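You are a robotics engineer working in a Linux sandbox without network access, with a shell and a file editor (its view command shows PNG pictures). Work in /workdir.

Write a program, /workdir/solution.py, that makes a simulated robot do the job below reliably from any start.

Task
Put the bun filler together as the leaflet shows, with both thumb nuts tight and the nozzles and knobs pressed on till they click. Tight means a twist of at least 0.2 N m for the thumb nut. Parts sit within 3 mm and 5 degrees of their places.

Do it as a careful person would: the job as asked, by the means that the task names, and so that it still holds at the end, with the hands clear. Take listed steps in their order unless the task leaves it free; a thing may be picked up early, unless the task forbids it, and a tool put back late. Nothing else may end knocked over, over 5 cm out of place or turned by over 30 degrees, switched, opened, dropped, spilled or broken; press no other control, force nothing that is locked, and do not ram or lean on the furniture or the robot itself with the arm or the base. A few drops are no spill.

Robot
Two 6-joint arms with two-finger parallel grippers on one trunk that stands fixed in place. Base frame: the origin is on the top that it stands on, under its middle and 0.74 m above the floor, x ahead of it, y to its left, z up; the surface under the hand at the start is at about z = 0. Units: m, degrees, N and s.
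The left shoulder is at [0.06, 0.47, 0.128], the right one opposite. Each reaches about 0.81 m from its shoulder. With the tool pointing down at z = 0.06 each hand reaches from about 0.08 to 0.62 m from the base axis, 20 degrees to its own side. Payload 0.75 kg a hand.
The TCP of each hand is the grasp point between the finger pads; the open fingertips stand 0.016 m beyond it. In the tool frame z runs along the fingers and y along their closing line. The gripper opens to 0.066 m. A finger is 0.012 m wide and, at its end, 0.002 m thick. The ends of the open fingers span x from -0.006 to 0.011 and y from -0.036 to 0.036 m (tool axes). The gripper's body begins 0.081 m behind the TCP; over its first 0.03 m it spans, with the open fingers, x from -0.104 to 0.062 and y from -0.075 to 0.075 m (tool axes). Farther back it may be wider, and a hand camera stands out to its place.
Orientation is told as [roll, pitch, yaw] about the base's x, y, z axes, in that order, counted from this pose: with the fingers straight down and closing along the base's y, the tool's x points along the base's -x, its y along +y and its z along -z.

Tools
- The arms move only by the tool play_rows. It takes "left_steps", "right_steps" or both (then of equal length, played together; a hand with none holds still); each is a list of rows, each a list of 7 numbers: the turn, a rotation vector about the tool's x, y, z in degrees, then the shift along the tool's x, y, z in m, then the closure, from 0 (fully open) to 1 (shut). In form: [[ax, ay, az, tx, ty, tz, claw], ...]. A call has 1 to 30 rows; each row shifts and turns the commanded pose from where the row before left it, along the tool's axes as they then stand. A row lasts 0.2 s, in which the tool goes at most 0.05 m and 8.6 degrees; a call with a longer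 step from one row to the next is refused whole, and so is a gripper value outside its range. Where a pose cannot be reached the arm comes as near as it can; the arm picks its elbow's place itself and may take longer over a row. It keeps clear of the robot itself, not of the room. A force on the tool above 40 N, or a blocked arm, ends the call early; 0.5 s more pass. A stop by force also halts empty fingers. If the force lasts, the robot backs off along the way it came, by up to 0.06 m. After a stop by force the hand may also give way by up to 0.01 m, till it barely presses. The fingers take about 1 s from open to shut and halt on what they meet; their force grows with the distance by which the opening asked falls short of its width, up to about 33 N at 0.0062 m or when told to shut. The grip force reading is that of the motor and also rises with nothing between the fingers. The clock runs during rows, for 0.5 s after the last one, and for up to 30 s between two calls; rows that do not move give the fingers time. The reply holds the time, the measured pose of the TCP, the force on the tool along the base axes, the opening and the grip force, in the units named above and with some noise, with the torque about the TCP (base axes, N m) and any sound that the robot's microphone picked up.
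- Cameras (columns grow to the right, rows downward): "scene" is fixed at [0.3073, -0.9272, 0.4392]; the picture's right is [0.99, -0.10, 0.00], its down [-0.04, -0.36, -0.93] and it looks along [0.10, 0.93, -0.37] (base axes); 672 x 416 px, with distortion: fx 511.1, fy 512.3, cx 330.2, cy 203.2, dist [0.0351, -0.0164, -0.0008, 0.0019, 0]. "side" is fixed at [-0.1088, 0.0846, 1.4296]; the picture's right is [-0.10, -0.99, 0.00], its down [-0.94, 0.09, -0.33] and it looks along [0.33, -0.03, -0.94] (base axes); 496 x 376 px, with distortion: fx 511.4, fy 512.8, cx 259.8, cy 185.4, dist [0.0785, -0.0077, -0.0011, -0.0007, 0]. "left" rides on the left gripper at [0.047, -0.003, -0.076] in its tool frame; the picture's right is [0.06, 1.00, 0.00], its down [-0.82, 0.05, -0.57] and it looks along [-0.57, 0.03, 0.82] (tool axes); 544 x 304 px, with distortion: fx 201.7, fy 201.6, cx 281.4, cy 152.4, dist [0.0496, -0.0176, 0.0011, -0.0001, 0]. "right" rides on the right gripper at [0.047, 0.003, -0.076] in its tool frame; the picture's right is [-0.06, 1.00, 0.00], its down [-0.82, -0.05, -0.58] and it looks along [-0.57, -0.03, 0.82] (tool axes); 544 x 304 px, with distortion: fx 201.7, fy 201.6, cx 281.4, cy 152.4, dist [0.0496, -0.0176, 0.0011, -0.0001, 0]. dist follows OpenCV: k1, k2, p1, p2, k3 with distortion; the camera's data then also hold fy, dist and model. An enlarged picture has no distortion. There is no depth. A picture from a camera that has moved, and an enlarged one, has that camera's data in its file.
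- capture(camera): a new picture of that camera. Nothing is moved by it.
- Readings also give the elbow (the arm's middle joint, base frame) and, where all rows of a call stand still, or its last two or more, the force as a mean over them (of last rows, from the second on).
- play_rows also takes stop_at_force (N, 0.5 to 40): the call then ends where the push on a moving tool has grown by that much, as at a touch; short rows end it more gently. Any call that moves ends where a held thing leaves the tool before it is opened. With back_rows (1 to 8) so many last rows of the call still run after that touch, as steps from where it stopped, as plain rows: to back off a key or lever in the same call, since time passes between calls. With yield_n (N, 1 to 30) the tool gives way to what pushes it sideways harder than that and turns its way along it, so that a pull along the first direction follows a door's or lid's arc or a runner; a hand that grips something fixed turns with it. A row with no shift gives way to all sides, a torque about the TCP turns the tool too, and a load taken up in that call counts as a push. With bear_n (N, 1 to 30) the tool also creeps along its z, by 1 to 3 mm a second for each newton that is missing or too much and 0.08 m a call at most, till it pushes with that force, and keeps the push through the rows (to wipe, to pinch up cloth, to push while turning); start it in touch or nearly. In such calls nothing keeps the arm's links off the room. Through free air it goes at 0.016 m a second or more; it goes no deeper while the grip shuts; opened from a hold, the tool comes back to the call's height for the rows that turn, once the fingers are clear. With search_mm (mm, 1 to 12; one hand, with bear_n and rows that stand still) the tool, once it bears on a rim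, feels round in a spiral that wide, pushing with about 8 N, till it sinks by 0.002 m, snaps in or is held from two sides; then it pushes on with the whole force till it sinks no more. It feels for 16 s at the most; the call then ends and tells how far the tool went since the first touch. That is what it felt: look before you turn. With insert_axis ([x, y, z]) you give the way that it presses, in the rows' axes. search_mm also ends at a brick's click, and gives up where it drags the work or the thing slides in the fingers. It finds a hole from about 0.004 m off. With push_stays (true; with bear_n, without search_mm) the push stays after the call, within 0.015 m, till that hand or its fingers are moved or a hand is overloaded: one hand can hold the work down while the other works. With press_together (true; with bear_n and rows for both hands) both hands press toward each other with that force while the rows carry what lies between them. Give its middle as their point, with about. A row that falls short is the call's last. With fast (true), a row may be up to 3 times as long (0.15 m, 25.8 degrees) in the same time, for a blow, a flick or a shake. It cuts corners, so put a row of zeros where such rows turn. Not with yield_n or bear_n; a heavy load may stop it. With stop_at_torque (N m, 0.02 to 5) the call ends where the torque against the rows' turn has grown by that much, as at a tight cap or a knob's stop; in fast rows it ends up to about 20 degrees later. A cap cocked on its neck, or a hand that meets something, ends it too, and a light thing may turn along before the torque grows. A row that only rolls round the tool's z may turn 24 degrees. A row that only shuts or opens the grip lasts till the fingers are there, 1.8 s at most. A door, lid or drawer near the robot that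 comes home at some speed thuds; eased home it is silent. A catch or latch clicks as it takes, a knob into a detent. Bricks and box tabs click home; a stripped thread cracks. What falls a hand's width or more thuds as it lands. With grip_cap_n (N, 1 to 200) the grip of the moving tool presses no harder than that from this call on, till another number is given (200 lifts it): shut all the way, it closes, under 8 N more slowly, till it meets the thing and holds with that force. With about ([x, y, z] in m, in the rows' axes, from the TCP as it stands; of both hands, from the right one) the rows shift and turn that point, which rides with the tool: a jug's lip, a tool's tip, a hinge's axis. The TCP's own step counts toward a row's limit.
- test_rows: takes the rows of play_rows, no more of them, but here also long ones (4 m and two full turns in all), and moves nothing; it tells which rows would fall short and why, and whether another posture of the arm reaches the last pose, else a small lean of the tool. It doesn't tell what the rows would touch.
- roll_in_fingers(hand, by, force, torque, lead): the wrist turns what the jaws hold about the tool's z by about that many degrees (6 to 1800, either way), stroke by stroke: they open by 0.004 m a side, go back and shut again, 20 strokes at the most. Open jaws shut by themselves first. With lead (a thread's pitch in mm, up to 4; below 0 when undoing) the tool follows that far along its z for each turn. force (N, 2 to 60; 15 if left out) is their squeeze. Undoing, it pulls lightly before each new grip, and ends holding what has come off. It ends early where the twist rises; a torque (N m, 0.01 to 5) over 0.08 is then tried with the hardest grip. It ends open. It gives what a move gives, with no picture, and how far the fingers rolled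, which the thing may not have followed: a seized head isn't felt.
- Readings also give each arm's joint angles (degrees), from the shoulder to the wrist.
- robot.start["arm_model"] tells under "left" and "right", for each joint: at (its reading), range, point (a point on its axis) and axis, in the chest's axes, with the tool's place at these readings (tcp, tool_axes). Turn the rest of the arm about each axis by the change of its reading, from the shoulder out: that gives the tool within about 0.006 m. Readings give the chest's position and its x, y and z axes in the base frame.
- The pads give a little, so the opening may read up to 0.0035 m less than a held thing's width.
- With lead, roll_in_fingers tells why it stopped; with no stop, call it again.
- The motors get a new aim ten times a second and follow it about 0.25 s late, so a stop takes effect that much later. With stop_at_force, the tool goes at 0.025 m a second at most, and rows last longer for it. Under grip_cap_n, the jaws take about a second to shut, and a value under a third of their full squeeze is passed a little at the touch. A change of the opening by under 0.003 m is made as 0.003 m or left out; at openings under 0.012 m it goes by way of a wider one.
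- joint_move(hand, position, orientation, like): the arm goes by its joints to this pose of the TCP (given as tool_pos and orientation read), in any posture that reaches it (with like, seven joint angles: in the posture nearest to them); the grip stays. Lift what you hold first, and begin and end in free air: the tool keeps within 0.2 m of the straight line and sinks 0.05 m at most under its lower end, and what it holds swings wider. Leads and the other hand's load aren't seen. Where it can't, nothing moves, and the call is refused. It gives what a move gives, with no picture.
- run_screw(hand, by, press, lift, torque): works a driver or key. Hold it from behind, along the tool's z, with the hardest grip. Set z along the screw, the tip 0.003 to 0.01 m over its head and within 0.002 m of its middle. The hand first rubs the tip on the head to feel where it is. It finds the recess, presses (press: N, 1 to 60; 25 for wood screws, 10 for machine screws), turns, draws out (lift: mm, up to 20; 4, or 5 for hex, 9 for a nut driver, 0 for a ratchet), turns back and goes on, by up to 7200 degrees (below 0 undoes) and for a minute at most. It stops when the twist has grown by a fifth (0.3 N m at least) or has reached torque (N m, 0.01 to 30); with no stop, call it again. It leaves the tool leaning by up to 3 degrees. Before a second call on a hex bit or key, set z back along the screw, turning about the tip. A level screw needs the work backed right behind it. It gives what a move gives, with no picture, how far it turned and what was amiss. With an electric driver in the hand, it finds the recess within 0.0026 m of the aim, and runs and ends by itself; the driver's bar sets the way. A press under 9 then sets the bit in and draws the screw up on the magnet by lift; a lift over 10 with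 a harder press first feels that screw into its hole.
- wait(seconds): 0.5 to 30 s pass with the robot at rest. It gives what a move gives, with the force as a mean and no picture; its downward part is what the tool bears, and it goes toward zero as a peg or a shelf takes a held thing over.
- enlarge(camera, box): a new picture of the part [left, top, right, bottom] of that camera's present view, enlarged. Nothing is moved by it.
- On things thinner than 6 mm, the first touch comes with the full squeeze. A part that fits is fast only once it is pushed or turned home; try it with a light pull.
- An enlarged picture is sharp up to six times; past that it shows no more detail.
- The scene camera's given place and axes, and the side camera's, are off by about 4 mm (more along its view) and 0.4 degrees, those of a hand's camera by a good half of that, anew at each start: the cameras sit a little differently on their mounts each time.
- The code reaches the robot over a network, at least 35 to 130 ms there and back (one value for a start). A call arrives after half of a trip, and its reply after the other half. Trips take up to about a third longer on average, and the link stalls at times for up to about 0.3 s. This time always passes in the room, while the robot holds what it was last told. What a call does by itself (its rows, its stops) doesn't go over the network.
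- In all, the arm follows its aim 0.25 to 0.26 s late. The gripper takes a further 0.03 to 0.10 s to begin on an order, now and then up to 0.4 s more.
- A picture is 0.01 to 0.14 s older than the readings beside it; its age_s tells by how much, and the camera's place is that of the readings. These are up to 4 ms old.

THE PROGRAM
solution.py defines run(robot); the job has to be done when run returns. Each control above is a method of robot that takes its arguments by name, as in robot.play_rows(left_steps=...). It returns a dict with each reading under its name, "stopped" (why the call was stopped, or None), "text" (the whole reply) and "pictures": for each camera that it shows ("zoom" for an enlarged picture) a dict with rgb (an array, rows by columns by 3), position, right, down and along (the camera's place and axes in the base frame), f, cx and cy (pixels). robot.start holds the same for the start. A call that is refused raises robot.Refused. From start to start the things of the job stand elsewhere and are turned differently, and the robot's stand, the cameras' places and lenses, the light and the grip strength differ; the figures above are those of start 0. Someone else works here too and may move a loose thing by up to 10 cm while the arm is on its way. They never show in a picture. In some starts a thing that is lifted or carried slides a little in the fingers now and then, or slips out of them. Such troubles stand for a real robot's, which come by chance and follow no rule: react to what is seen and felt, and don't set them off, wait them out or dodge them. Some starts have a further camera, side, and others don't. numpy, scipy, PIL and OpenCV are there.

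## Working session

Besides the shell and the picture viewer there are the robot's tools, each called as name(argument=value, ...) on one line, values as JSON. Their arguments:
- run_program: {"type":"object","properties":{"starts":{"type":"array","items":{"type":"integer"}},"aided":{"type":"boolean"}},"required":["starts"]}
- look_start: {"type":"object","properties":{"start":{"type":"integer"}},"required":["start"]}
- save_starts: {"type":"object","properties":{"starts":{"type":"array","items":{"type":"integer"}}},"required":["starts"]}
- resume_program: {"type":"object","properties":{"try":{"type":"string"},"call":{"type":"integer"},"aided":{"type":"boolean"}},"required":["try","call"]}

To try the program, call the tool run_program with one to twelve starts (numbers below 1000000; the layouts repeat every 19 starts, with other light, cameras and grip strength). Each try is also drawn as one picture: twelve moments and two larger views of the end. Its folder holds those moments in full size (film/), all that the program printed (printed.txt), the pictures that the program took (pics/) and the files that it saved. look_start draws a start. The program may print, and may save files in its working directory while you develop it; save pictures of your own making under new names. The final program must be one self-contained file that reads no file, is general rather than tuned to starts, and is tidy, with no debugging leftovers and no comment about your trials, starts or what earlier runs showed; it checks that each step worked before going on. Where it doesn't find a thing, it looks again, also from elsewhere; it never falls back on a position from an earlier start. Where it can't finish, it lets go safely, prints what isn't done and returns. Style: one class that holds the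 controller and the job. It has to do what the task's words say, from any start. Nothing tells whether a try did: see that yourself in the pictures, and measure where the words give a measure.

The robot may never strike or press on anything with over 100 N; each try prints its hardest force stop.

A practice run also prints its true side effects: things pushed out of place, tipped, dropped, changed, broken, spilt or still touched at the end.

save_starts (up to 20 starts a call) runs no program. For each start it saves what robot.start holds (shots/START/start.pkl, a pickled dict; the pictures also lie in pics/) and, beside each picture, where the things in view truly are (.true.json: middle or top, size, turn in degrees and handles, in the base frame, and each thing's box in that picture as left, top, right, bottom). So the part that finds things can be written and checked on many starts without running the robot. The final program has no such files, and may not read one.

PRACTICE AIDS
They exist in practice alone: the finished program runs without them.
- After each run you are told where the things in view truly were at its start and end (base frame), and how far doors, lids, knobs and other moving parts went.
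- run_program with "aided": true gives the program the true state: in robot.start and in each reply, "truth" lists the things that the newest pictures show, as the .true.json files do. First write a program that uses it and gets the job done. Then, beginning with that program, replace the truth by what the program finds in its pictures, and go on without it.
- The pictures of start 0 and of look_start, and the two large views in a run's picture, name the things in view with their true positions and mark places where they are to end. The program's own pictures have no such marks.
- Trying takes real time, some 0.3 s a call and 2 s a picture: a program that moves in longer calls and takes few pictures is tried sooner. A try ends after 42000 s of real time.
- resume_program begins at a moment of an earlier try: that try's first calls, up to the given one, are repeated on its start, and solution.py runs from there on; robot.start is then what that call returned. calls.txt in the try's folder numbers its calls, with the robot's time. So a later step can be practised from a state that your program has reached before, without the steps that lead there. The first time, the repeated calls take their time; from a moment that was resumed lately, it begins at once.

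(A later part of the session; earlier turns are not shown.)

```bash
cd /workdir; cat src/e_looking.py src/f_searching.py src/g_planning.py
```

```text
    # ------------------------------------------------------------ looking

    def enlarge(self, camera, box):
        return self.robot.enlarge(camera=camera, box=[int(round(edge)) for edge in box])["pictures"]["zoom"]

    def look(self, camera, focus=None, wide=True):
        """A view with a tile of the whole picture and one that just holds the focus points."""
        lens = self.robot.start["pictures"][camera]
        size = np.array(lens["rgb"].shape[1::-1])
        boxes = [(0, 0, *size)] if wide else []
        if focus is not None:
            seen = moved(inverse(self.camera(camera)), focus)
            uv = seen[:, :2] / np.maximum(seen[:, 2:], 0.02) * lens["f"] + (lens["cx"], lens["cy"])
            half = np.clip((uv.max(0) - uv.min(0)) / 2 + 14, (60, 40), size / 2)
            middle = np.clip((uv.max(0) + uv.min(0)) / 2, half, size - half)
            boxes.append((*(middle - half), *(middle + half)))
        tiles = [tile_of(self.enlarge(camera, box), white_of(lens)) for box in boxes]
        fingers = [([FINGER], self.tool(hand) @ T) for hand in HANDS for T in finger_poses(self.opening(hand))]
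        return Record(camera=camera, pose=self.camera(camera), tiles=tiles, bodies=fingers)

    def camera(self, camera):
        if camera in HANDS:
            return self.tool(camera) @ self.arms[camera].mount
        return camera_pose(self.robot.start["pictures"][camera])

    def viewpoints(self, hand, point, distance, tilts=(-20, 0, 15, 30), margin=0.035):
        """Clear postures from which the hand's camera sees the point, just past the fingertips."""
        tilt, turn = (a.ravel() * DEG for a in np.meshgrid(tilts, np.arange(0, 360, 15)))
        sight = self.arms[hand].mount[:3, 3] + distance * np.array([-0.27, 0, 0.96])
        q = joints_for(hand, shift(*point) @ spin(Z, turn) @ spin(Y, -tilt) @ DOWN @ shift(*-sight))
        q = q[joint_room(q) > 4 * DEG]
        q = q[self.clearance(hand, q, hand_points(FULL_OPENING)) > margin]
        return q[tool_at(hand, q)[:, Z, 3] > 0.125]

    # ------------------------------------------------------------ calibrating

    def measure_mount(self, hand):
        """Places the hand's camera by where it sees the open fingertips."""
        arm, tool = self.arms[hand], self.tool(hand)
        view = self.look(hand, moved(tool, OPEN_FINGERTIPS[0].edges(None)[0]))
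        view.bodies = []
        found = seek(view, OPEN_FINGERTIPS, tool, doubt(4, 0.2))
        if found.quality > 0.7:
            arm.mount = inverse(found.pose) @ view.pose
        return found.quality > 0.7

    def find_standing(self, views, shapes, stance, corners, turns):
        """The place on the table that most of the views agree on for a big body, or None."""
        votes = []
        for view in views:
            fits = []
            for _, T in sweep(view, shapes, spin(Z, turns) @ stance, grid(*corners, 0.01), 4)[:4]:
                eye = doubt(5, 3 if view.camera in HANDS else 0.4, inverse(T) @ view.pose)
                fits.append(seek(view, shapes, T, eye + doubt((8, 8, 0.1), (0.05, 0.05, 3), inverse(stance))))
            found = max(fits, key=lambda f: f.quality * np.sqrt(f.extent))
            votes.append((found.quality * np.sqrt(found.extent), found.pose @ inverse(stance), found.quality))

        def support(T):
            gaps = [untwist(inverse(T) @ other) for _, other, _ in votes]
            return sum(vote[0] for vote, gap in zip(votes, gaps) if length(gap[:2]) < 0.05 and abs(gap[5]) < 0.2)

        _, T, quality = max(votes, key=lambda vote: support(vote[1]))
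        return on_table(T) if quality > 0.25 else None

    def measure_leaflet(self, view):
        """Corrects the leaflet's place by a calibrated view, if that shows enough of it."""
        spread = doubt((10, 20, 0.5), (0.2, 0.2, 1.5), inverse(LEAFLET_LEAN))
        found = seek(view, LEAFLET_BOARD, self.leaflet @ LEAFLET_LEAN, spread, [(BASE, self.base)])
        if found.quality > 0.7 and found.extent > 25:
            self.leaflet = on_table(found.pose @ inverse(LEAFLET_LEAN))

    def calibrate(self):
        """Finds each arm's joint offsets and camera mount, and the base, from views of the base."""
        spread = np.r_[np.tile(np.r_[np.array([1, 0.7, 0.7, 2.5, 2, 2.5]) * DEG, [0.5 * MM] * 3, [0.3 * DEG] * 3], 2),
                       12 * MM, 12 * MM, 3 * DEG]
        state, covariance, sightings = np.zeros(27), np.diag(spread ** 2), []
        base, mounts = self.base, {hand: self.arms[hand].mount for hand in HANDS}

        def unpack(x, hand):
            own = x[..., 12 * HANDS.index(hand):][..., :12]
            return (own[..., :6], GRIP @ twist(own[..., 6:]) @ inverse(GRIP) @ mounts[hand],
                    base @ shift(x[..., 24], x[..., 25], 0) @ spin(Z, x[..., 26]))

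        def misfit(hand, q, seen):
            offset, mount, where = unpack(np.vstack([state, state + 1e-6 * np.eye(27)]), hand)
            miss = untwist(inverse(tool_at(hand, q + offset) @ mount @ seen) @ where)
            return miss[0], (miss[1:] - miss[0]).T / 1e-6

        for hand in HANDS:
            visited = []
            for number in range(12):
                q = self.calibration_posture(hand, number, visited)
                if q is None:
                    continue
                visited.append(q)
                self.travel(hand, tool_at(hand, q))
                view = self.look(hand, moved(self.base, BASE_FEATURES))
                q = joints_for(hand, self.read_pose(hand))
                rates = misfit(hand, q, inverse(view.pose) @ self.base)[1]
                expected = rates @ covariance @ rates.T + doubt(2, 0.5)
                found = seek(view, BASE, self.base, expected, [b for b in self.bodies() if b[0] is not BASE])
                if found.quality < 0.25 or found.extent < 300:
                    continue
                seen = inverse(view.pose) @ found.pose
                noise = 2 * np.linalg.inv(found.information + np.eye(6)) + doubt(0.4, 0.1, inverse(seen))
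                sightings.append((hand, q, seen, np.linalg.inv(noise)))
                for _ in range(5):
                    information, pull = np.diag(spread ** -2), -state / spread ** 2
                    for *sighting, weight in sightings:
                        miss, rates = misfit(*sighting)
                        weight = weight / (1 + (miss @ weight @ miss / 15 if len(sightings) > 2 else 0))
                        information, pull = information + rates.T @ weight @ rates, pull - rates.T @ weight @ miss
                    covariance = np.linalg.inv(information)
                    state = state + covariance @ pull
                for name, arm in self.arms.items():
                    arm.offset, arm.mount, self.base = unpack(state, name)
                if sum(sighting[0] == hand for sighting in sightings) >= 9:
                    break
            if sum(sighting[0] == hand for sighting in sightings) < 4:
                raise RuntimeError(f"the {hand} camera sees too little of the filler's base")

    def calibration_posture(self, hand, number, visited):
        """A posture that sees the base and is as unlike those visited as can be."""
        aims = moved(self.base, np.array([(0.06, 0, 0.04), (0, 0, 0.05)]))
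        distances = ((0.32, 0.28), (0.26, 0.3), (0.17, 0.21, 0.25))[min(number // 2, 2)]
        q = np.vstack([self.viewpoints(hand, aim, distance) for aim in aims for distance in distances])
        if not len(q):
            return None
        weight = np.array([3, 2, 1.5, 1.5, 1.5, 0.6])
        travel = length((q - self.joints(hand)) * weight)
        novelty = np.min([length((q - other) * weight) for other in visited], 0) if visited else 0
        return q[np.argmax(novelty - 0.3 * travel)]

    def get_bearings(self):
        """Finds the base and the leaflet, from other places too if need be, and calibrates the arms."""
        for hand, arm in self.arms.items():
            arm.offset = np.zeros(6)
            self.set_opening(hand, FULL_OPENING)
            self.measure_mount(hand)
        views = [self.look(hand) for hand in HANDS]
        for hand in HANDS:
            self.move_clear(hand, self.home(hand))
        middle = np.array([(x, y, z) for x in (0.2, 0.75) for y in (-0.35, 0.4) for z in (0, 0.2)])
        views += [self.look(camera, middle, wide=False) for camera in ("scene", "side")
                  if camera in self.robot.start["pictures"]]
        for hand in HANDS * 2:
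            base = self.find_standing(views, BASE, np.eye(4), BASE_PLACES, np.arange(0, 360, 6) * DEG)
            leaflet = self.find_standing(views, LEAFLET_BOARD, LEAFLET_LEAN, LEAFLET_PLACES,
                                         np.arange(-30, 31, 3) * DEG)
            if base is not None and leaflet is not None:
                self.base, self.leaflet = base, leaflet
                self.calibrate()
                self.oriented = True
                return
            place = self.random.uniform((0.22, 0.05, 0.27), (0.3, 0.2, 0.31)) * (1, np.sign(SHOULDER[hand][Y]), 1)
            self.travel(hand, shift(*place) @ spin(Y, -10 * DEG) @ DOWN)
            views.append(self.look(hand))
        raise RuntimeError("the filler's base or the leaflet is not to be seen")

    # ------------------------------------------------------------ searching

    def lacks(self, kind):
        """Whether fewer parts of that kind are accounted for than the leaflet needs."""
        return sum(thing.kind is kind for thing in self.things) < sum(step.kind is kind for step in STEPS)

    def missing(self):
        return [kind for kind in KINDS.values() if self.lacks(kind)]

    def lose(self, thing, where, reason):
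        self.things = [other for other in self.things if other is not thing]
        self.last_seen = where[:2, 3]
        raise RuntimeError(f"the {thing.kind.name} {reason}")

    def resting_spots(self, step):
        """Points on the table and on the filler's deck."""
        spots = grid(*TABLE, step)
        on_deck = BASE[0].distance(moved(inverse(self.base), spots + (0, 0, 0.02))) < 0
        spots[on_deck, Z] = DECK * MM
        return spots

    def overlooked(self, hand, q, points):
        """How well, from 0 to 1, the hand's camera sees each point from this posture."""
        tool = tool_at(hand, q)
        camera = tool @ self.arms[hand].mount
        seen, rays = moved(inverse(camera), points), camera[:3, 3] - points
        good = np.clip((0.6 - length(rays)) / 0.22, 0, 1) * np.clip((unit(rays)[:, Z] - 0.5) / 0.25, 0, 1)
        good *= (np.abs(seen[:, :2]) < seen[:, 2:] * (1.15, 0.62)).all(1)
        fingers = [([FINGER], tool @ T) for T in finger_poses(FULL_OPENING)]
        good[good > 0] *= in_sight(camera[:3, 3], points[good > 0], fingers + self.bodies(self.things))
        return cv2.blur(good[None], (3, 1))[0] * good

    def search(self, looks=18):
        """Looks over the table, first where a part was last seen, until no part is missing."""
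        cells = self.resting_spots(0.025) + (0, 0, 0.01)
        cells = cells[self.gaps(cells, self.things) > 5 * MM]
        middle, spread = (np.mean(TABLE, 0), 0.5) if self.last_seen is None else (self.last_seen, 0.11)
        wish = 0.01 + np.exp(-(length(cells[:, :2] - middle) / spread) ** 2)
        aims = grid((0.1, -0.39), (0.65, 0.45), 0.13) + (*self.random.uniform(-0.02, 0.02, 2), 0)
        options = [(hand, q) for hand in HANDS for aim in aims
                   for q in self.viewpoints(hand, aim, 0.3, (-15, 5, 25))[::3]]
        sights = np.array([self.overlooked(hand, q, cells) for hand, q in options])
        for _ in range(looks):
            if not self.missing():
                break
            best = np.argmax(sights @ wish / [8 + np.abs(q - self.joints(hand)).max() for hand, q in options])
            hand, q = options[best]
            wish, sights[best] = wish * (1 - 0.85 * sights[best]), 0
            self.travel(hand, tool_at(hand, q))
            self.set_opening(hand, FULL_OPENING)
            view = self.look(hand)
            self.measure_leaflet(view)
            self.spot(view)
        self.last_seen = None
        corners = [moved(T, shape.box) for shapes, T in self.bodies() if shapes is not STANDS for shape in shapes]
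        self.area = ConvexHull(np.vstack(corners)[:, :2] if self.area is None
                               else np.vstack([np.vstack(corners)[:, :2], self.area.points[self.area.vertices]]))

    def spot(self, view):
        """Takes a closer look at everything in a wide view that may be a missing part."""
        spots = self.resting_spots(0.004)
        rays = view.pose[:3, 3] - spots
        spots = spots[(length(rays) < 0.58) & (unit(rays)[:, Z] > 0.5)]
        colours = {kind.colour for kind in self.missing()}
        options = [guess for kind in KINDS.values() if kind.colour in colours
                   for guess in guesses(view, kind, spots, view.bodies + self.bodies())
                   if guess.score > 0.3 and colour_share(view, kind, guess.pose) > 0.4]
        unlikely = 0.15 if self.last_seen is None else 0.04
        options.sort(key=lambda guess: unlikely * (guess.stance > 0) - guess.score)
        for guess in options[:]:
            if not self.missing() or guess.score < 0.42 + unlikely * (guess.stance > 0):
                break
            if any(guess is other for other in options) and self.may_stand(view, guess.kind, guess.pose):
                rivals = [other for other in options if length(other.middle - guess.middle) < 0.025]
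                options = [other for other in options if length(other.middle - guess.middle) >= 0.025]
                self.identify(view.camera, {(other.kind.name, other.stance): other for other in rivals[::-1]}.values())

    def may_stand(self, view, kind, T):
        """Whether a part at T would be clear of all that is known, and mostly in sight."""
        points = moved(T, kind.skin[::len(kind.skin) // 60 + 1])
        return (np.percentile(self.gaps(points), 15) > -3 * MM and self.gaps(middle_of(kind, T)[None])[0] > 3 * MM
                and in_sight(view.pose[:3, 3], points, view.bodies + self.bodies()).mean() > 0.65)

    def identify(self, camera, rivals):
        """Notes the part that an enlarged picture shows best, if it shows any of the rivals well."""
        rivals = sorted(rivals, key=lambda guess: -guess.score)[:6]
        view = self.look(camera, np.vstack([moved(guess.pose, guess.kind.frame) for guess in rivals]), False)
        fits = [(guess, self.examine(view, guess.kind, guess.pose, 4, self.bodies())) for guess in rivals]
        guess, found = max(fits, key=lambda o: o[1].quality * o[1].extent ** 0.15 * (0.87 if o[0].stance else 1))
        if found.quality > 0.45 and self.lacks(guess.kind) and self.may_stand(view, guess.kind, found.pose):
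            self.things.append(Record(kind=guess.kind, pose=at_rest(guess.kind, found.pose), state="loose"))

    @staticmethod
    def examine(view, kind, T, millimetres, bodies):
        """Fits a resting part; the quality counts its colour as well as its outline."""
        found = seek(view, kind.shapes, T, table_doubt(kind, T, millimetres), bodies)
        found.quality *= min(colour_share(view, kind, found.pose, bodies) / 0.65, 1)
        return found

    # ------------------------------------------------------------ choosing grasps
    #
    # A site is a pose of the part, with the heights that it is lifted through there.  A hold is a
    # hand and the angle between that hand and the part's axis; it stays the same during a move.

    @staticmethod
    def site(kind, place, heights=(0, 0.025), care=1.0, askew=False):
        turns = spin(Z, np.arange(0, 360, 15 if kind.turned else 180) * DEG)
        skews = np.arange(len(SKEWS) if askew else 1)
        tools = (place @ turns @ kind.skews[skews, None]).reshape(-1, 1, 4, 4) @ kind.holds
        tilt, slant = np.arctan2(-tools[..., Z, X], -tools[..., Z, Z]) / DEG, np.abs(tools[..., Z, Y])
        usable = (tilt > -43) & (tilt < 53) & (slant < (0.3 if askew else 0.1))
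        awkward = np.maximum(2 * np.abs(SKEWS[skews]).repeat(len(turns))[:, None], 15 * slant * askew)[usable]
        ways = lift(np.array(heights))
        costs = np.full((2, *usable.shape), np.inf)
        for cost, hand in zip(costs, HANDS):
            q = joints_for(hand, ways[:, None] @ tools[usable])
            strain = care * (stretch(q).max(0) + (np.where(tilt[usable] < 0, 1.5, 1) * (tilt[usable] - 3) / 22) ** 2)
            strain += np.maximum(8 - joint_room(q).min(0) / DEG, 0) ** 2 / 25 + (np.abs(q[..., 5]).max(0) / 2.4) ** 4
            cost[usable] = np.where(joint_room(q).min(0) > 1 * DEG, 1 + strain + awkward, np.inf)
        foot = moved(place, kind.skin)[:, Z].min()
        return Record(place=place, tools=tools, ways=ways, costs=costs, checked={}, table=foot if foot < 0.01 else 0)

    def best_grasp(self, thing, site, hold):
        """The cost and the tool pose of the best way to have that hold at that site."""
        side, lean = divmod(hold, len(thing.kind.holds))
        costs, hand = site.costs[side, :, lean], HANDS[side]
        points = hand_points(min(thing.kind.width + 0.012, FULL_OPENING))
        best = np.inf, None
        for turn in np.argsort(costs):
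            if costs[turn] >= best[0]:
                break
            tools = site.ways @ site.tools[turn, lean]
            gap = self.clearance(hand, joints_for(hand, tools), points, [thing]).min()
            if gap > -3 * MM and moved(tools[0], points)[:, Z].min() > site.table + 0.8 * MM:
                cost = costs[turn] + (max(0.014 - gap, 0) / 0.007) ** 2 + (max(0.004 - gap, 0) / 0.0012) ** 2
                best = min(best, (cost, site.tools[turn, lean]), key=lambda option: option[0])
        return best

    def easiest_move(self, thing, site, leans=None):
        """The best way to get the fingers round a part at a site, with any of these leans."""
        count, least = len(thing.kind.holds), site.costs.min(1).ravel()
        best = Record(cost=np.inf)
        for hold in np.argsort(least):
            if least[hold] < best.cost and (leans is None or hold % count in leans):
                cost, take = self.best_grasp(thing, site, hold)
                if cost < best.cost:
                    best = Record(thing=thing, cost=cost, hand=HANDS[hold // count], hold=hold, take=take)
        return best

    def rolling_grasp(self, nut, seat):
        """The hand, the tool pose and the stroke with which a mere roll of the wrist turns a nut best."""
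        tilts = grid((-18, -18), (19, 19), 3) * DEG
        tools = seat @ lift(nut.kind.grip) @ twist(np.c_[0 * tilts, tilts]) @ DOWN @ lift(-GRIP[Z, 3])
        options = []
        for hand in HANDS:
            q, above = joints_for(hand, lift(np.array([[0], [0.04]])) @ tools) * (1, 1, 1, 1, 1, 0)
            strain = 2 * stretch(q) + (length(tilts) / (11 * DEG)) ** 2
            options += [(strain[i], hand, q[i]) for i in np.flatnonzero(joint_room([q, above]).min(0) > 1 * DEG)]
        rolls, points, best = np.arange(-160, 161, 4) * DEG, hand_points(NUT_OPENING), (np.inf, None, None, None)
        for strain, hand, q in sorted(options, key=lambda option: option[0]):
            if strain + 1 > best[0]:
                break
            postures = q + np.outer(rolls, np.eye(6)[5])
            free = np.abs(tool_at(hand, postures)[:, Z, Y]) < np.sin(8 * DEG)
            free[free] = self.clearance(hand, postures[free], points, [nut]) > 3 * MM
            room = distance_transform_edt(np.r_[False, free, False])[1:-1].clip(max=16) - 1
            middle = np.argmax(room - 0.1 * np.abs(rolls))
            if room[middle] > 2 and strain + 15 / room[middle] < best[0]:
                best = strain + 15 / room[middle], hand, tool_at(hand, postures[middle]), 8 * DEG * room[middle]
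        if best[1] is None:
            raise RuntimeError("there is no room to turn the thumb nut")
        return best[1:]

    def free_places(self, thing, stance, count=14):
        """Poses, well spread over the table, where the thing could be put down with room around it."""
        kind = thing.kind
        turns = np.arange(0, 360 if kind.turned else 180, 30) if stance[Z, Z] ** 2 < 0.9 or not kind.turned else [0]
        spots = grid((0.13, -0.4), (0.5, 0.41), 0.025)
        spots = spots[self.outside(spots) < -0.01]
        places = pose(place=spots)[:, None] @ spin(Z, np.array(turns) * DEG) @ stance
        outline = kind.skin[::len(kind.skin) // 40]
        room = self.gaps(moved(places, outline), [thing], 0.06).min(-1)
        merit = np.minimum(room.max(1), 0.05) - 0.1 * length(spots - (0.26, 0, 0))
        found = []
        for _ in range(count):
            best = merit.argmax()
            found += list(places[best, room[best] > max(0.016, min(room[best].max() - 0.01, 0.035))])
            merit[length(spots - spots[best]) < 0.07] = -np.inf
        return found

    def seat_site(self, step):
        heights = np.linspace(0, step.over + 0.022, 4)
        return self.site(step.kind, self.base @ step.seat, heights, 2 if step.finish == "click" else 1.5)

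    def resting_site(self, thing, askew=False):
        return self.site(thing.kind, thing.pose, (0, 0.025, 0.05), askew=askew)

    def plan(self, thing, step):
        """The first move on the cheapest way to the seat, straight or by way of the table."""
        kind = thing.kind
        sites = [self.resting_site(thing), self.seat_site(step)]
        best = self.cheapest_way(thing, sites)
        if best is None or best.cost > 6.5:
            sites[0] = self.resting_site(thing, askew=True)
            nearness = kind.stances[:, Z, Z] - thing.pose[Z, Z]
            sites += [self.site(kind, place) for stance in kind.stances[nearness > -0.1]
                      for place in self.free_places(thing, stance)]
            best = self.cheapest_way(thing, sites)
        return best

    def cheapest_way(self, thing, sites):
        count = len(sites)
        costs = np.array([site.costs.min(1).ravel() for site in sites])
        while True:
            for number, site in enumerate(sites):
                for hold, (cost, _) in site.checked.items():
                    costs[number, hold] = cost
            graph = np.zeros((count + costs.shape[1],) * 2)
            graph[:count, count:] = np.where(np.isfinite(costs), costs, 0)
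            total, after = dijkstra(graph, directed=False, indices=1, return_predecessors=True)
            if not np.isfinite(total[0]):
                return None
            way = [0]
            while way[-1] != 1:
                way.append(after[way[-1]])
            links = [(sites[min(pair)], max(pair) - count) for pair in zip(way, way[1:])]
            if all(hold in site.checked for site, hold in links):
                (source, hold), (target, _) = links[:2]
                return Record(thing=thing, cost=total[0], hand=HANDS[hold // len(thing.kind.holds)], hold=hold,
                              take=source.checked[hold][1], put=target.checked[hold][1],
                              place=None if target is sites[1] else target.place)
            for site, hold in links:
                if hold not in site.checked:
                    site.checked[hold] = self.best_grasp(thing, site, hold)
```

```bash
cd /workdir; cat src/h_handling.py
```

```text
    # ------------------------------------------------------------ measuring parts

    def locate(self, hand, thing, millimetres):
        """Looks at a loose thing and corrects its pose."""
        corners = moved(thing.pose, thing.kind.frame)
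        view = self.look(hand, np.vstack([corners + millimetres * MM, corners - millimetres * MM]), wide=False)
        found = self.examine(view, thing.kind, thing.pose, millimetres, self.bodies([thing]))
        if found.quality < 0.3:
            self.lose(thing, thing.pose, "is not where it was")
        thing.pose = at_rest(thing.kind, found.pose)

    def measure_hold(self, hand, view=None):
        """Corrects where the held part sits in the fingers."""
        self.check_hold(hand)
        arm, expected = self.arms[hand], self.held_pose(hand)
        kind, pads, bodies = arm.held.kind, inverse(arm.hold) @ GRIP, self.bodies()
        view = view or self.look(hand, moved(expected, kind.frame), wide=False)
        found = fit(view, kind.shapes, expected, doubt((1.2, 0.5, 1.2), (0.7, 2, 0.7), pads), bodies)
        slid = seek(view, kind.shapes, expected, doubt((3, 0.5, 4), (1, 7, 1), pads), bodies)
        found = slid if slid.quality > found.quality + 0.06 else found
        if found.quality > 0.3:
            arm.hold = inverse(self.tool(hand)) @ found.pose

    def seated(self):
        return [thing for thing in self.things if thing.state == "seated"]

    def measure_filler(self, hand, view, near):
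        """The filler's pose as this view has it, measured best near that pose on the filler."""
        arm = self.arms[hand]
        filler = BASE + [placed(thing.kind.shapes[0], thing.pose) for thing in self.seated()]
        bodies = [(thing.kind.shapes, thing.pose) for thing in self.things if thing.state == "loose"]
        bodies += [(arm.held.kind.shapes, self.held_pose(hand))] if arm.held else []
        found = seek(view, filler, self.base, doubt(2, 0.4, near), bodies)
        if found.quality < 0.3:
            shifted = seek(view, filler, self.base, doubt((8, 8, 2), (0.4, 0.4, 2), near), bodies)
            found = shifted if shifted.quality > found.quality + 0.08 else found
        if found.quality < 0.2:
            self.oriented = False
            raise RuntimeError("the filler's base is not where it was")
        slip = untwist(inverse(self.base @ near) @ found.pose @ near) * (0.5, 0.5, 0, 0, 0, 0.5)
        self.base = self.base @ near @ twist(slip) @ inverse(near)
        return found.pose

    def measure_seat(self, hand, step, view):
        """Where the step's seat is, from the filler as it stands and from the parts that lead there."""
        arm, seated, filler = self.arms[hand], self.seated(), self.measure_filler(hand, view, step.seat)
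        held = [(arm.held.kind.shapes, self.held_pose(hand))] if arm.held else []
        seat, tops = pose(place=(filler @ step.seat)[:3, 3]) @ spin(Z, heading(filler)), []
        for mate in seated:
            if mate.kind.name == step.mate and length((mate.pose - step.seat)[:2, 3]) < 0.03:
                bodies = [(thing.kind.shapes, filler @ thing.pose) for thing in seated if thing is not mate]
                seen = fit(view, mate.kind.shapes, filler @ mate.pose, doubt((0.7, 0.7, 0.2), 0.5), bodies + held)
                tops.append((inverse(seat) @ seen.pose @ lift(mate.kind.height))[:2, 3])
        if tops:
            turn = np.arctan((tops[1] - tops[0])[Y] / (tops[1] - tops[0])[X]) if len(tops) == 2 else 0
            seat = seat @ shift(*np.mean(tops, 0), 0) @ spin(Z, turn)
        return seat

    def line_up(self, hand, step):
        """Measures the held part and its seat in one picture; gives the seat."""
        corners = step.kind.frame * (1.2, 1.2, 1)
        mouth = moved(self.base @ step.seat @ lift(step.gate), step.kind.shapes[0].box * (1.2, 1.2, 0))
        view = self.look(hand, np.vstack([moved(self.held_pose(hand), corners), mouth]))
        self.measure_hold(hand, view)
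        return self.measure_seat(hand, step, view)

    def placement(self, hand, thing, step):
        """Looks at a released part from aside; gives its pose against its seat."""
        kind, seat = thing.kind, self.base @ step.seat
        middle, bodies = middle_of(kind, seat), self.bodies([thing])
        reach = length(kind.shapes[0].box[0] - kind.shapes[0].box[-1]) / 2
        postures = np.vstack([self.viewpoints(hand, middle, distance + reach, (0, 15, 30), 0.025)
                              for distance in (0.13, 0.18)])

        def merit(q):
            tool = tool_at(hand, q)
            view = Record(pose=tool @ self.arms[hand].mount,
                          bodies=[([FINGER], tool @ T) for T in finger_poses(FULL_OPENING)])
            ray = view.pose[:3, 3] - middle
            return (outline(view, kind.shapes, seat, bodies)[2].sum() * length(ray[:2]) / length(ray) ** 2
                    / (2 + np.abs(q - self.joints(hand)).max()))

        if len(postures):
            self.travel(hand, tool_at(hand, max(postures[::len(postures) // 40 + 1], key=merit)))
            self.set_opening(hand, FULL_OPENING)
        view = self.look(hand, moved(seat, kind.frame * 1.3))
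        thing.state, thing.pose = "loose", seat
        filler = self.measure_filler(hand, view, step.seat)
        seat = filler @ step.seat
        bodies = [(BASE, filler)] + [(other.kind.shapes, filler @ other.pose) for other in self.seated()]
        found = fit(view, kind.shapes, seat, doubt((0.5, 0.5, 1.5), (1, 1, 0.5)), bodies)
        raised = seek(view, kind.shapes, seat @ lift(4 * MM), doubt((1, 1, 5), (3, 3, 1)), bodies)
        found = raised if raised.quality > found.quality + 0.06 else found
        if found.quality * min(colour_share(view, kind, found.pose, bodies) / 0.65, 1) < 0.3:
            self.seat_empty = True
            self.lose(thing, seat, "is not at its seat")
        error, sight = inverse(seat) @ found.pose, unit((inverse(seat) @ view.pose)[:3, 3] - (0, 0, kind.height / 2))
        depth = middle_of(kind, error)[:2] @ sight[:2] / max(sight[:2] @ sight[:2], 0.3)
        return shift(*-sight * np.clip(depth, -6 * MM, 6 * MM)) @ error

    # ------------------------------------------------------------ taking and leaving parts

    def check_hold(self, hand):
        arm = self.arms[hand]
        thing, opening = arm.held, self.opening(hand) + 1.3 * MM
        if opening < max(thing.kind.width - 4.5 * MM, 3 * MM) or "left the tool" in (self.reply["stopped"] or ""):
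            arm.held = None
            self.lose(thing, self.tool(hand), "is not between the fingers")

    def reach_for(self, hand, thing, tool, opening):
        """Brings the open fingers round a part, looking at it twice on the way; gives the tool pose."""
        grasp = inverse(thing.pose) @ tool
        top = moved(thing.pose, thing.kind.skin)[:, Z].max() - (tool @ GRIP)[Z, 3]
        self.set_opening(hand, opening)
        self.travel(hand, self.above(hand, tool, top + 0.04))
        self.locate(hand, thing, 6)
        self.settle(hand, lift(top + 0.009) @ thing.pose @ grasp, (2, 3), 3)
        self.locate(hand, thing, 1.5)
        self.settle(hand, thing.pose @ grasp, (1.8, 1.3))
        return thing.pose @ grasp

    def pick_up(self, move):
        hand, thing, kind, arm = move.hand, move.thing, move.thing.kind, self.arms[move.hand]
        self.reach_for(hand, thing, move.take, kind.width + 0.013)
        self.set_opening(hand, 0, 2)
        hold = inverse(self.tool(hand)) @ thing.pose @ lift(kind.grip)
        righting = Rotation.from_rotvec(np.cross(hold[:3, Z], unit(hold[:3, Z] * (1, 0, 1)))).as_matrix()
        arm.hold = pose(righting @ hold[:3, :3], hold[:3, 3] * (1, 0, 1)) @ lift(-kind.grip)
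        arm.held, arm.move, thing.state = thing, move, "held"
        self.check_hold(hand)
        if self.opening(hand) > kind.width + 3 * MM:
            self.release(hand, thing.pose)
            self.lose(thing, thing.pose, "is not what the fingers closed on")
        self.withdraw(hand)
        self.measure_hold(hand)

    def withdraw(self, hand):
        """Lifts the tool straight up, until what it holds is free of the filler."""
        arm, rise = self.arms[hand], 0.025
        for step in STEPS if arm.held else ():
            place = (inverse(self.base @ step.seat) @ self.held_pose(hand))[:3, 3]
            if step.kind is arm.held.kind and length(place[:2]) < 0.012:
                rise = max(step.over + 0.015 - place[Z], 0.01)
        self.drive(hand, self.raised(hand, self.tool(hand), self.tool(hand)[Z, 3] + rise), 0.4)

    def holding_at(self, hand, place):
        """The tool pose that has the held part at place, turned as nearly as may be as planned."""
        arm = self.arms[hand]
        turn = heading(inverse(place) @ arm.move.put @ arm.hold)
        if not arm.held.kind.turned:
            turn = np.round(turn / np.pi) * np.pi
        return place @ spin(Z, turn) @ inverse(arm.hold)

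    def height(self, hand, place):
        return self.held_pose(hand)[Z, 3] - place[Z, 3]

    def release(self, hand, place):
        """Opens the fingers and lifts them clear of the part."""
        arm = self.arms[hand]
        thing, top = arm.held, moved(self.held_pose(hand), arm.held.kind.skin)[:, Z].max()
        thing.state, thing.pose, arm.held = "loose", place, None
        self.set_opening(hand, thing.kind.width + 0.011, 2)
        self.glide(hand, lift(top + 0.02 - (self.tool(hand) @ GRIP)[Z, 3]) @ self.tool(hand))

    def put_down(self, move):
        hand = move.hand
        self.travel(hand, lift(0.02) @ self.holding_at(hand, move.place))
        self.measure_hold(hand)
        self.glide(hand, lift(-2.5 * MM) @ self.holding_at(hand, move.place), 0.2, free=False)
        self.release(hand, at_rest(move.thing.kind, self.held_pose(hand)))

    def set_aside(self, hand):
        """Puts the held part on a free place of the table."""
        move = self.arms[hand].move
        thing = move.thing
        for stance in sorted(thing.kind.stances, key=lambda T: -T[Z, Z]):
            options = [(*self.best_grasp(thing, self.site(thing.kind, place), move.hold), place)
                       for place in self.free_places(thing, stance, 8)]
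            cost, put, place = min(options, key=lambda option: option[0], default=(np.inf, None, None))
            if np.isfinite(cost):
                move.put, move.place = put, place
                return self.put_down(move)
        move.put, move.place = move.take, thing.pose
        self.put_down(move)

    # ------------------------------------------------------------ fitting parts

    def bear(self, hand, target, force):
        """Pushes down from that pose with about so many newtons."""
        ramp = np.linspace(0, force, int(force / 5) + 2)[1:]
        self.follow(hand, [joints_for(hand, target)] * len(ramp), push=ramp, rest=2)

    def press(self, hand, target, force):
        """Pushes ever harder, up to that force or a click, and eases off again."""
        for push in np.linspace(6, force, int(force / 3.1)):
            if self.clicked or not self.follow(hand, [joints_for(hand, target)], push):
                break
        self.follow(hand, [joints_for(hand, target)] * 2, push=0.5)

    def stir(self, hand, target, radius):
        """Rubs the held part round a small circle while it bears lightly on what stops it."""
        angle = np.arange(1, 13) * np.pi / 3
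        radii = radius * np.minimum(np.arange(12)[::-1] / 3, 1)
        circle = shift(radii * np.cos(angle), radii * np.sin(angle), 0) @ target
        self.follow(hand, joints_for(hand, circle), push=1)

    def sink(self, hand, seat, bottom, forces):
        """Lowers the held part to a height over its seat.  False if something holds it up."""
        home, floor = self.holding_at(hand, seat), bottom + 2.5 * MM
        for _ in range(30):
            if self.clicked or self.height(hand, seat) < floor:
                return True
            goal = max(self.height(hand, seat) - 0.01, bottom - 2 * MM)
            self.glide(hand, lift(goal) @ home, 0.25, free=False)
            stuck = self.height(hand, seat)
            if stuck > max(goal + 3 * MM, floor):
                self.stir(hand, lift(max(stuck - 5 * MM, bottom - 2 * MM)) @ home, 1.5 * MM)
                for force in (*forces, None):
                    if self.clicked or self.height(hand, seat) < max(stuck - 2.5 * MM, floor):
                        break
                    if force is None:
                        return False
                    self.bear(hand, lift(stuck - MM) @ home, force)
        return False

    def insert(self, hand, step):
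        """Works the held part down onto its seat, or to the start of its thread; gives the seat."""
        kind = step.kind
        bottom = {"set": 0, "click": CATCH_HEIGHT, "screw": THREAD_LENGTH}[step.finish]
        self.travel(hand, lift(step.over + 0.022) @ self.holding_at(hand, self.base @ step.seat))
        seat = self.line_up(hand, step)
        if step.over > step.gate:
            self.settle(hand, lift(step.over + 6 * MM) @ self.holding_at(hand, seat), (1.8, 3), 3)
        for attempt in range(12):
            if not self.grip_is_sound(hand):
                raise RuntimeError(f"the {kind.name} has shifted too far in the fingers")
            dx, dy, turn = self.random.normal(size=3) * min(attempt // 2, 3) * 0.4
            aim = seat @ shift(dx * MM, dy * MM, 0) @ spin(Z, 0 if kind.turned else turn * DEG)
            if self.height(hand, seat) > step.gate:
                self.settle(hand, lift(step.gate + 4 * MM) @ self.holding_at(hand, aim), (1.2, 2.5))
            forces = (6,) if kind.top is None or bottom else (9, 15, 21)[:2 + (attempt > 0)]
            if not self.sink(hand, aim, bottom, forces):
                stuck = self.height(hand, seat)
                clear = step.gate + 0.012 if stuck > step.gate - 5 * MM else stuck + 5 * MM
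                self.glide(hand, lift(clear) @ self.holding_at(hand, seat), free=False)
                seat = self.line_up(hand, step)
                continue
            if step.finish != "screw":
                force = 28 if step.finish == "click" else 6 if kind.top is None else 16
                self.press(hand, self.holding_at(hand, aim), force)
            return seat
        raise RuntimeError(f"the {kind.name} does not go in")

    def grip_is_sound(self, hand):
        """Whether the held part still sits in the fingers nearly as it was taken."""
        arm = self.arms[hand]
        kind = arm.held.kind
        planned = inverse(kind.holds[arm.move.hold % len(kind.holds)]) @ lift(kind.grip)
        actual = arm.hold @ lift(kind.grip)
        return length((planned - actual)[:3, 3]) < 0.012 and planned[:3, Z] @ actual[:3, Z] > np.cos(20 * DEG)

    def press_top(self, thing, step, force):
        """Presses on a released part with the fingertips."""
        kind, site = thing.kind, self.seat_site(step)
        move = self.easiest_move(thing, site, np.argsort(kind.holds[:, Z, Z])[:9])
        if not np.isfinite(move.cost):
            raise RuntimeError(f"the {kind.name} cannot be reached from above")
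        hand, (opening, height) = move.hand, kind.top
        touch = inverse(site.place) @ lift(height + 4 * MM - kind.grip) @ move.take
        proud = thing.pose[Z, 3] - site.place[Z, 3]
        self.set_opening(hand, opening)
        self.travel(hand, lift(kind.height - height + proud + 0.025) @ site.place @ touch)
        seat = self.measure_seat(hand, step, self.look(hand, moved(thing.pose, kind.frame * 1.5)))
        self.settle(hand, lift(kind.height - height + proud + 7 * MM) @ seat @ touch, (1.3, 2.5), 4)
        self.glide(hand, seat @ touch, 0.25, free=False)
        self.press(hand, seat @ touch, force)
        self.glide(hand, lift(kind.height - height + 0.03) @ seat @ touch)

    def tighten(self, nut, step):
        """Runs a nut down its stud, stroke by stroke.  True once it has twice withstood a firm twist.

        The pads slip on a tight nut, with a twist that rises and falls along its ribs; so the strokes end at
        different angles.  None ends by a torque stop, after which the wrist would swing back and undo the nut.
        """
        seat = self.base @ step.seat
        hand, home, stroke = self.rolling_grasp(nut, seat)
        height, firm = max(nut.pose[Z, 3] - seat[Z, 3], 0), 0
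        nut.pose = at_rest(nut.kind, lift(height) @ seat)
        home = self.reach_for(hand, nut, home @ shift(-1.5 * MM, 0, 0), NUT_OPENING)
        home, ahead = lift(height + seat[Z, 3] - nut.pose[Z, 3]) @ home, 0
        for count in range(int((1.5 * height + 2 * MM) / THREAD_PITCH * 2 * np.pi / stroke) + 6):
            span = min(stroke, 36 * DEG) if firm else stroke
            self.roll(hand, -ahead - span / 2)
            start, ahead = home @ spin(Z, -span / 2), span / 2 - count % 3 * min(10 * DEG, span / 4)
            if length(self.miss(hand, start) * (1, 1, 0.7)) > 3 * MM:
                self.settle(hand, start, (1.5, 2.5), 4)
            self.set_opening(hand, 0)
            if abs(self.opening(hand) - nut.kind.width) > 5 * MM:
                raise RuntimeError("the fingers miss the thumb nut")
            if height > 0.7 * THREAD_LENGTH and count * stroke < 90 * DEG:
                self.follow(hand, [self.joints(hand)], push=2)
            self.roll(hand, ahead + span / 2)
            loaded = self.wrist_torque(hand)
            self.set_opening(hand, NUT_OPENING)
            firm += self.wrist_torque(hand) - loaded > TIGHT
            if firm == 2:
                break
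        self.roll(hand, -ahead)
        self.glide(hand, self.above(hand, self.tool(hand), 0.035))
        return firm == 2

    # ------------------------------------------------------------ the job

    def make_room(self):
        """Moves those parts to a free place that the growing filler would hem in before their turn."""
        for thing in list(self.things):
            site, present = self.resting_site(thing, askew=True), self.things
            turn = max(number for number, step in enumerate(STEPS) if step.kind is thing.kind)
            move = self.easiest_move(thing, site)
            self.things = present + [Record(kind=step.kind, pose=step.seat, state="seated") for step in STEPS[:turn]]
            later, self.things = self.easiest_move(thing, site), present
            if later.cost > max(move.cost + 2, 8):
                self.pick_up(move)
                self.set_aside(move.hand)

    def fetch(self, step):
        """Gets a part for the step into a hand that can take it to its seat."""
        if self.lacks(step.kind):
            self.search()
        for _ in range(4):
            loose = [thing for thing in self.things if thing.kind is step.kind and thing.state == "loose"]
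            on_filler = [thing for thing in loose if moved(thing.pose, thing.kind.skin)[:, Z].min() > 0.02]
            moves = [move for thing in on_filler or loose for move in [self.plan(thing, step)] if move]
            if not loose:
                raise RuntimeError(f"no {step.kind.name} is to be seen")
            if not moves:
                self.lose(loose[0], loose[0].pose, "cannot be reached where it was seen")
            move = min(moves, key=lambda option: option.cost)
            self.pick_up(move)
            if move.place is not None:
                self.put_down(move)
            elif self.grip_is_sound(move.hand):
                return
            else:
                self.set_aside(move.hand)
        raise RuntimeError(f"the {step.kind.name} cannot be brought into a good grip")

    def left_at_seat(self, step):
        """A nut that sits on the step's stud, or a part that was lost over the seat and so may stand there."""
        seat = self.base @ step.seat
        for thing in self.things:
            if thing.state == "loose" and thing.kind is step.kind and step.finish == "screw":
                if length((thing.pose - seat)[:3, 3]) < THREAD_LENGTH + 3 * MM:
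                    return thing
        if self.seat_empty or self.last_seen is None or length(self.last_seen - seat[:2, 3]) > 0.03:
            return None
        self.last_seen = None
        self.things.append(Record(kind=step.kind, pose=seat, state="loose"))
        return self.things[-1]

    def carry_out(self, step):
        """Fits one part and makes sure that it is home: by sight, and by its click or its twist."""
        if not self.oriented:
            self.get_bearings()
        thing, tight = self.left_at_seat(step), False
        if thing is None:
            self.fetch(step)
            thing, self.clicked, self.seat_empty = self.arms[self.hand].held, False, False
            self.release(self.hand, self.insert(self.hand, step))
        for force in (24, 28, 31, None):
            error = self.placement(self.hand, thing, step)
            thing.pose = at_rest(thing.kind, self.base @ step.seat @ error)
            miss = middle_of(thing.kind, error) - middle_of(thing.kind, np.eye(4))
            upright = error[Z, Z] > np.cos(4.2 * DEG)
            home = upright and length(miss[:2]) < 2.5 * MM and miss[Z] < 2.2 * MM
            if home and {"set": True, "click": self.clicked, "screw": tight}[step.finish]:
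                thing.state, thing.pose, self.seat_empty = "seated", step.seat, True
                return
            if force and step.finish == "screw" and miss[Z] < THREAD_LENGTH + 3 * MM:
                tight = self.tighten(thing, step)
            elif force and thing.kind.top is not None and miss[Z] < step.gate and (upright or force < 25):
                self.press_top(thing, step, force)
            else:
                raise RuntimeError(f"the {thing.kind.name} is not home")

    def let_go(self):
        """Gets both hands empty and up."""
        for hand, arm in self.arms.items():
            if not arm.held:
                self.set_opening(hand, min(self.opening(hand) + 0.008, FULL_OPENING))
            if arm.held or self.tool(hand)[Z, 3] < 0.18:
                self.withdraw(hand)
            if arm.held:
                self.set_aside(hand)

    def persist(self, action, *arguments):
        """Tries an action until it works, putting things right after each setback."""
        for attempt in range(ATTEMPTS):
            try:
                if attempt:
                    self.let_go()
                action(*arguments)
                return True
            except (RuntimeError, ValueError, self.robot.Refused) as setback:
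                print("Setback:", setback)
        return False

    def work(self):
        done = 0
        if self.persist(self.get_bearings) and self.persist(self.search):
            self.persist(self.make_room)
            while done < len(STEPS) and self.persist(self.carry_out, STEPS[done]):
                done += 1
        self.persist(self.park)
        left = [step.kind.name for step in STEPS[done:]]
        print("Not fitted: " + ", ".join(left) if left else "The bun filler is put together.")

    def park(self):
        self.let_go()
        for hand in HANDS:
            self.move_clear(hand, self.home(hand))


def run(robot):
    BunFillerAssembler(robot).work()
```

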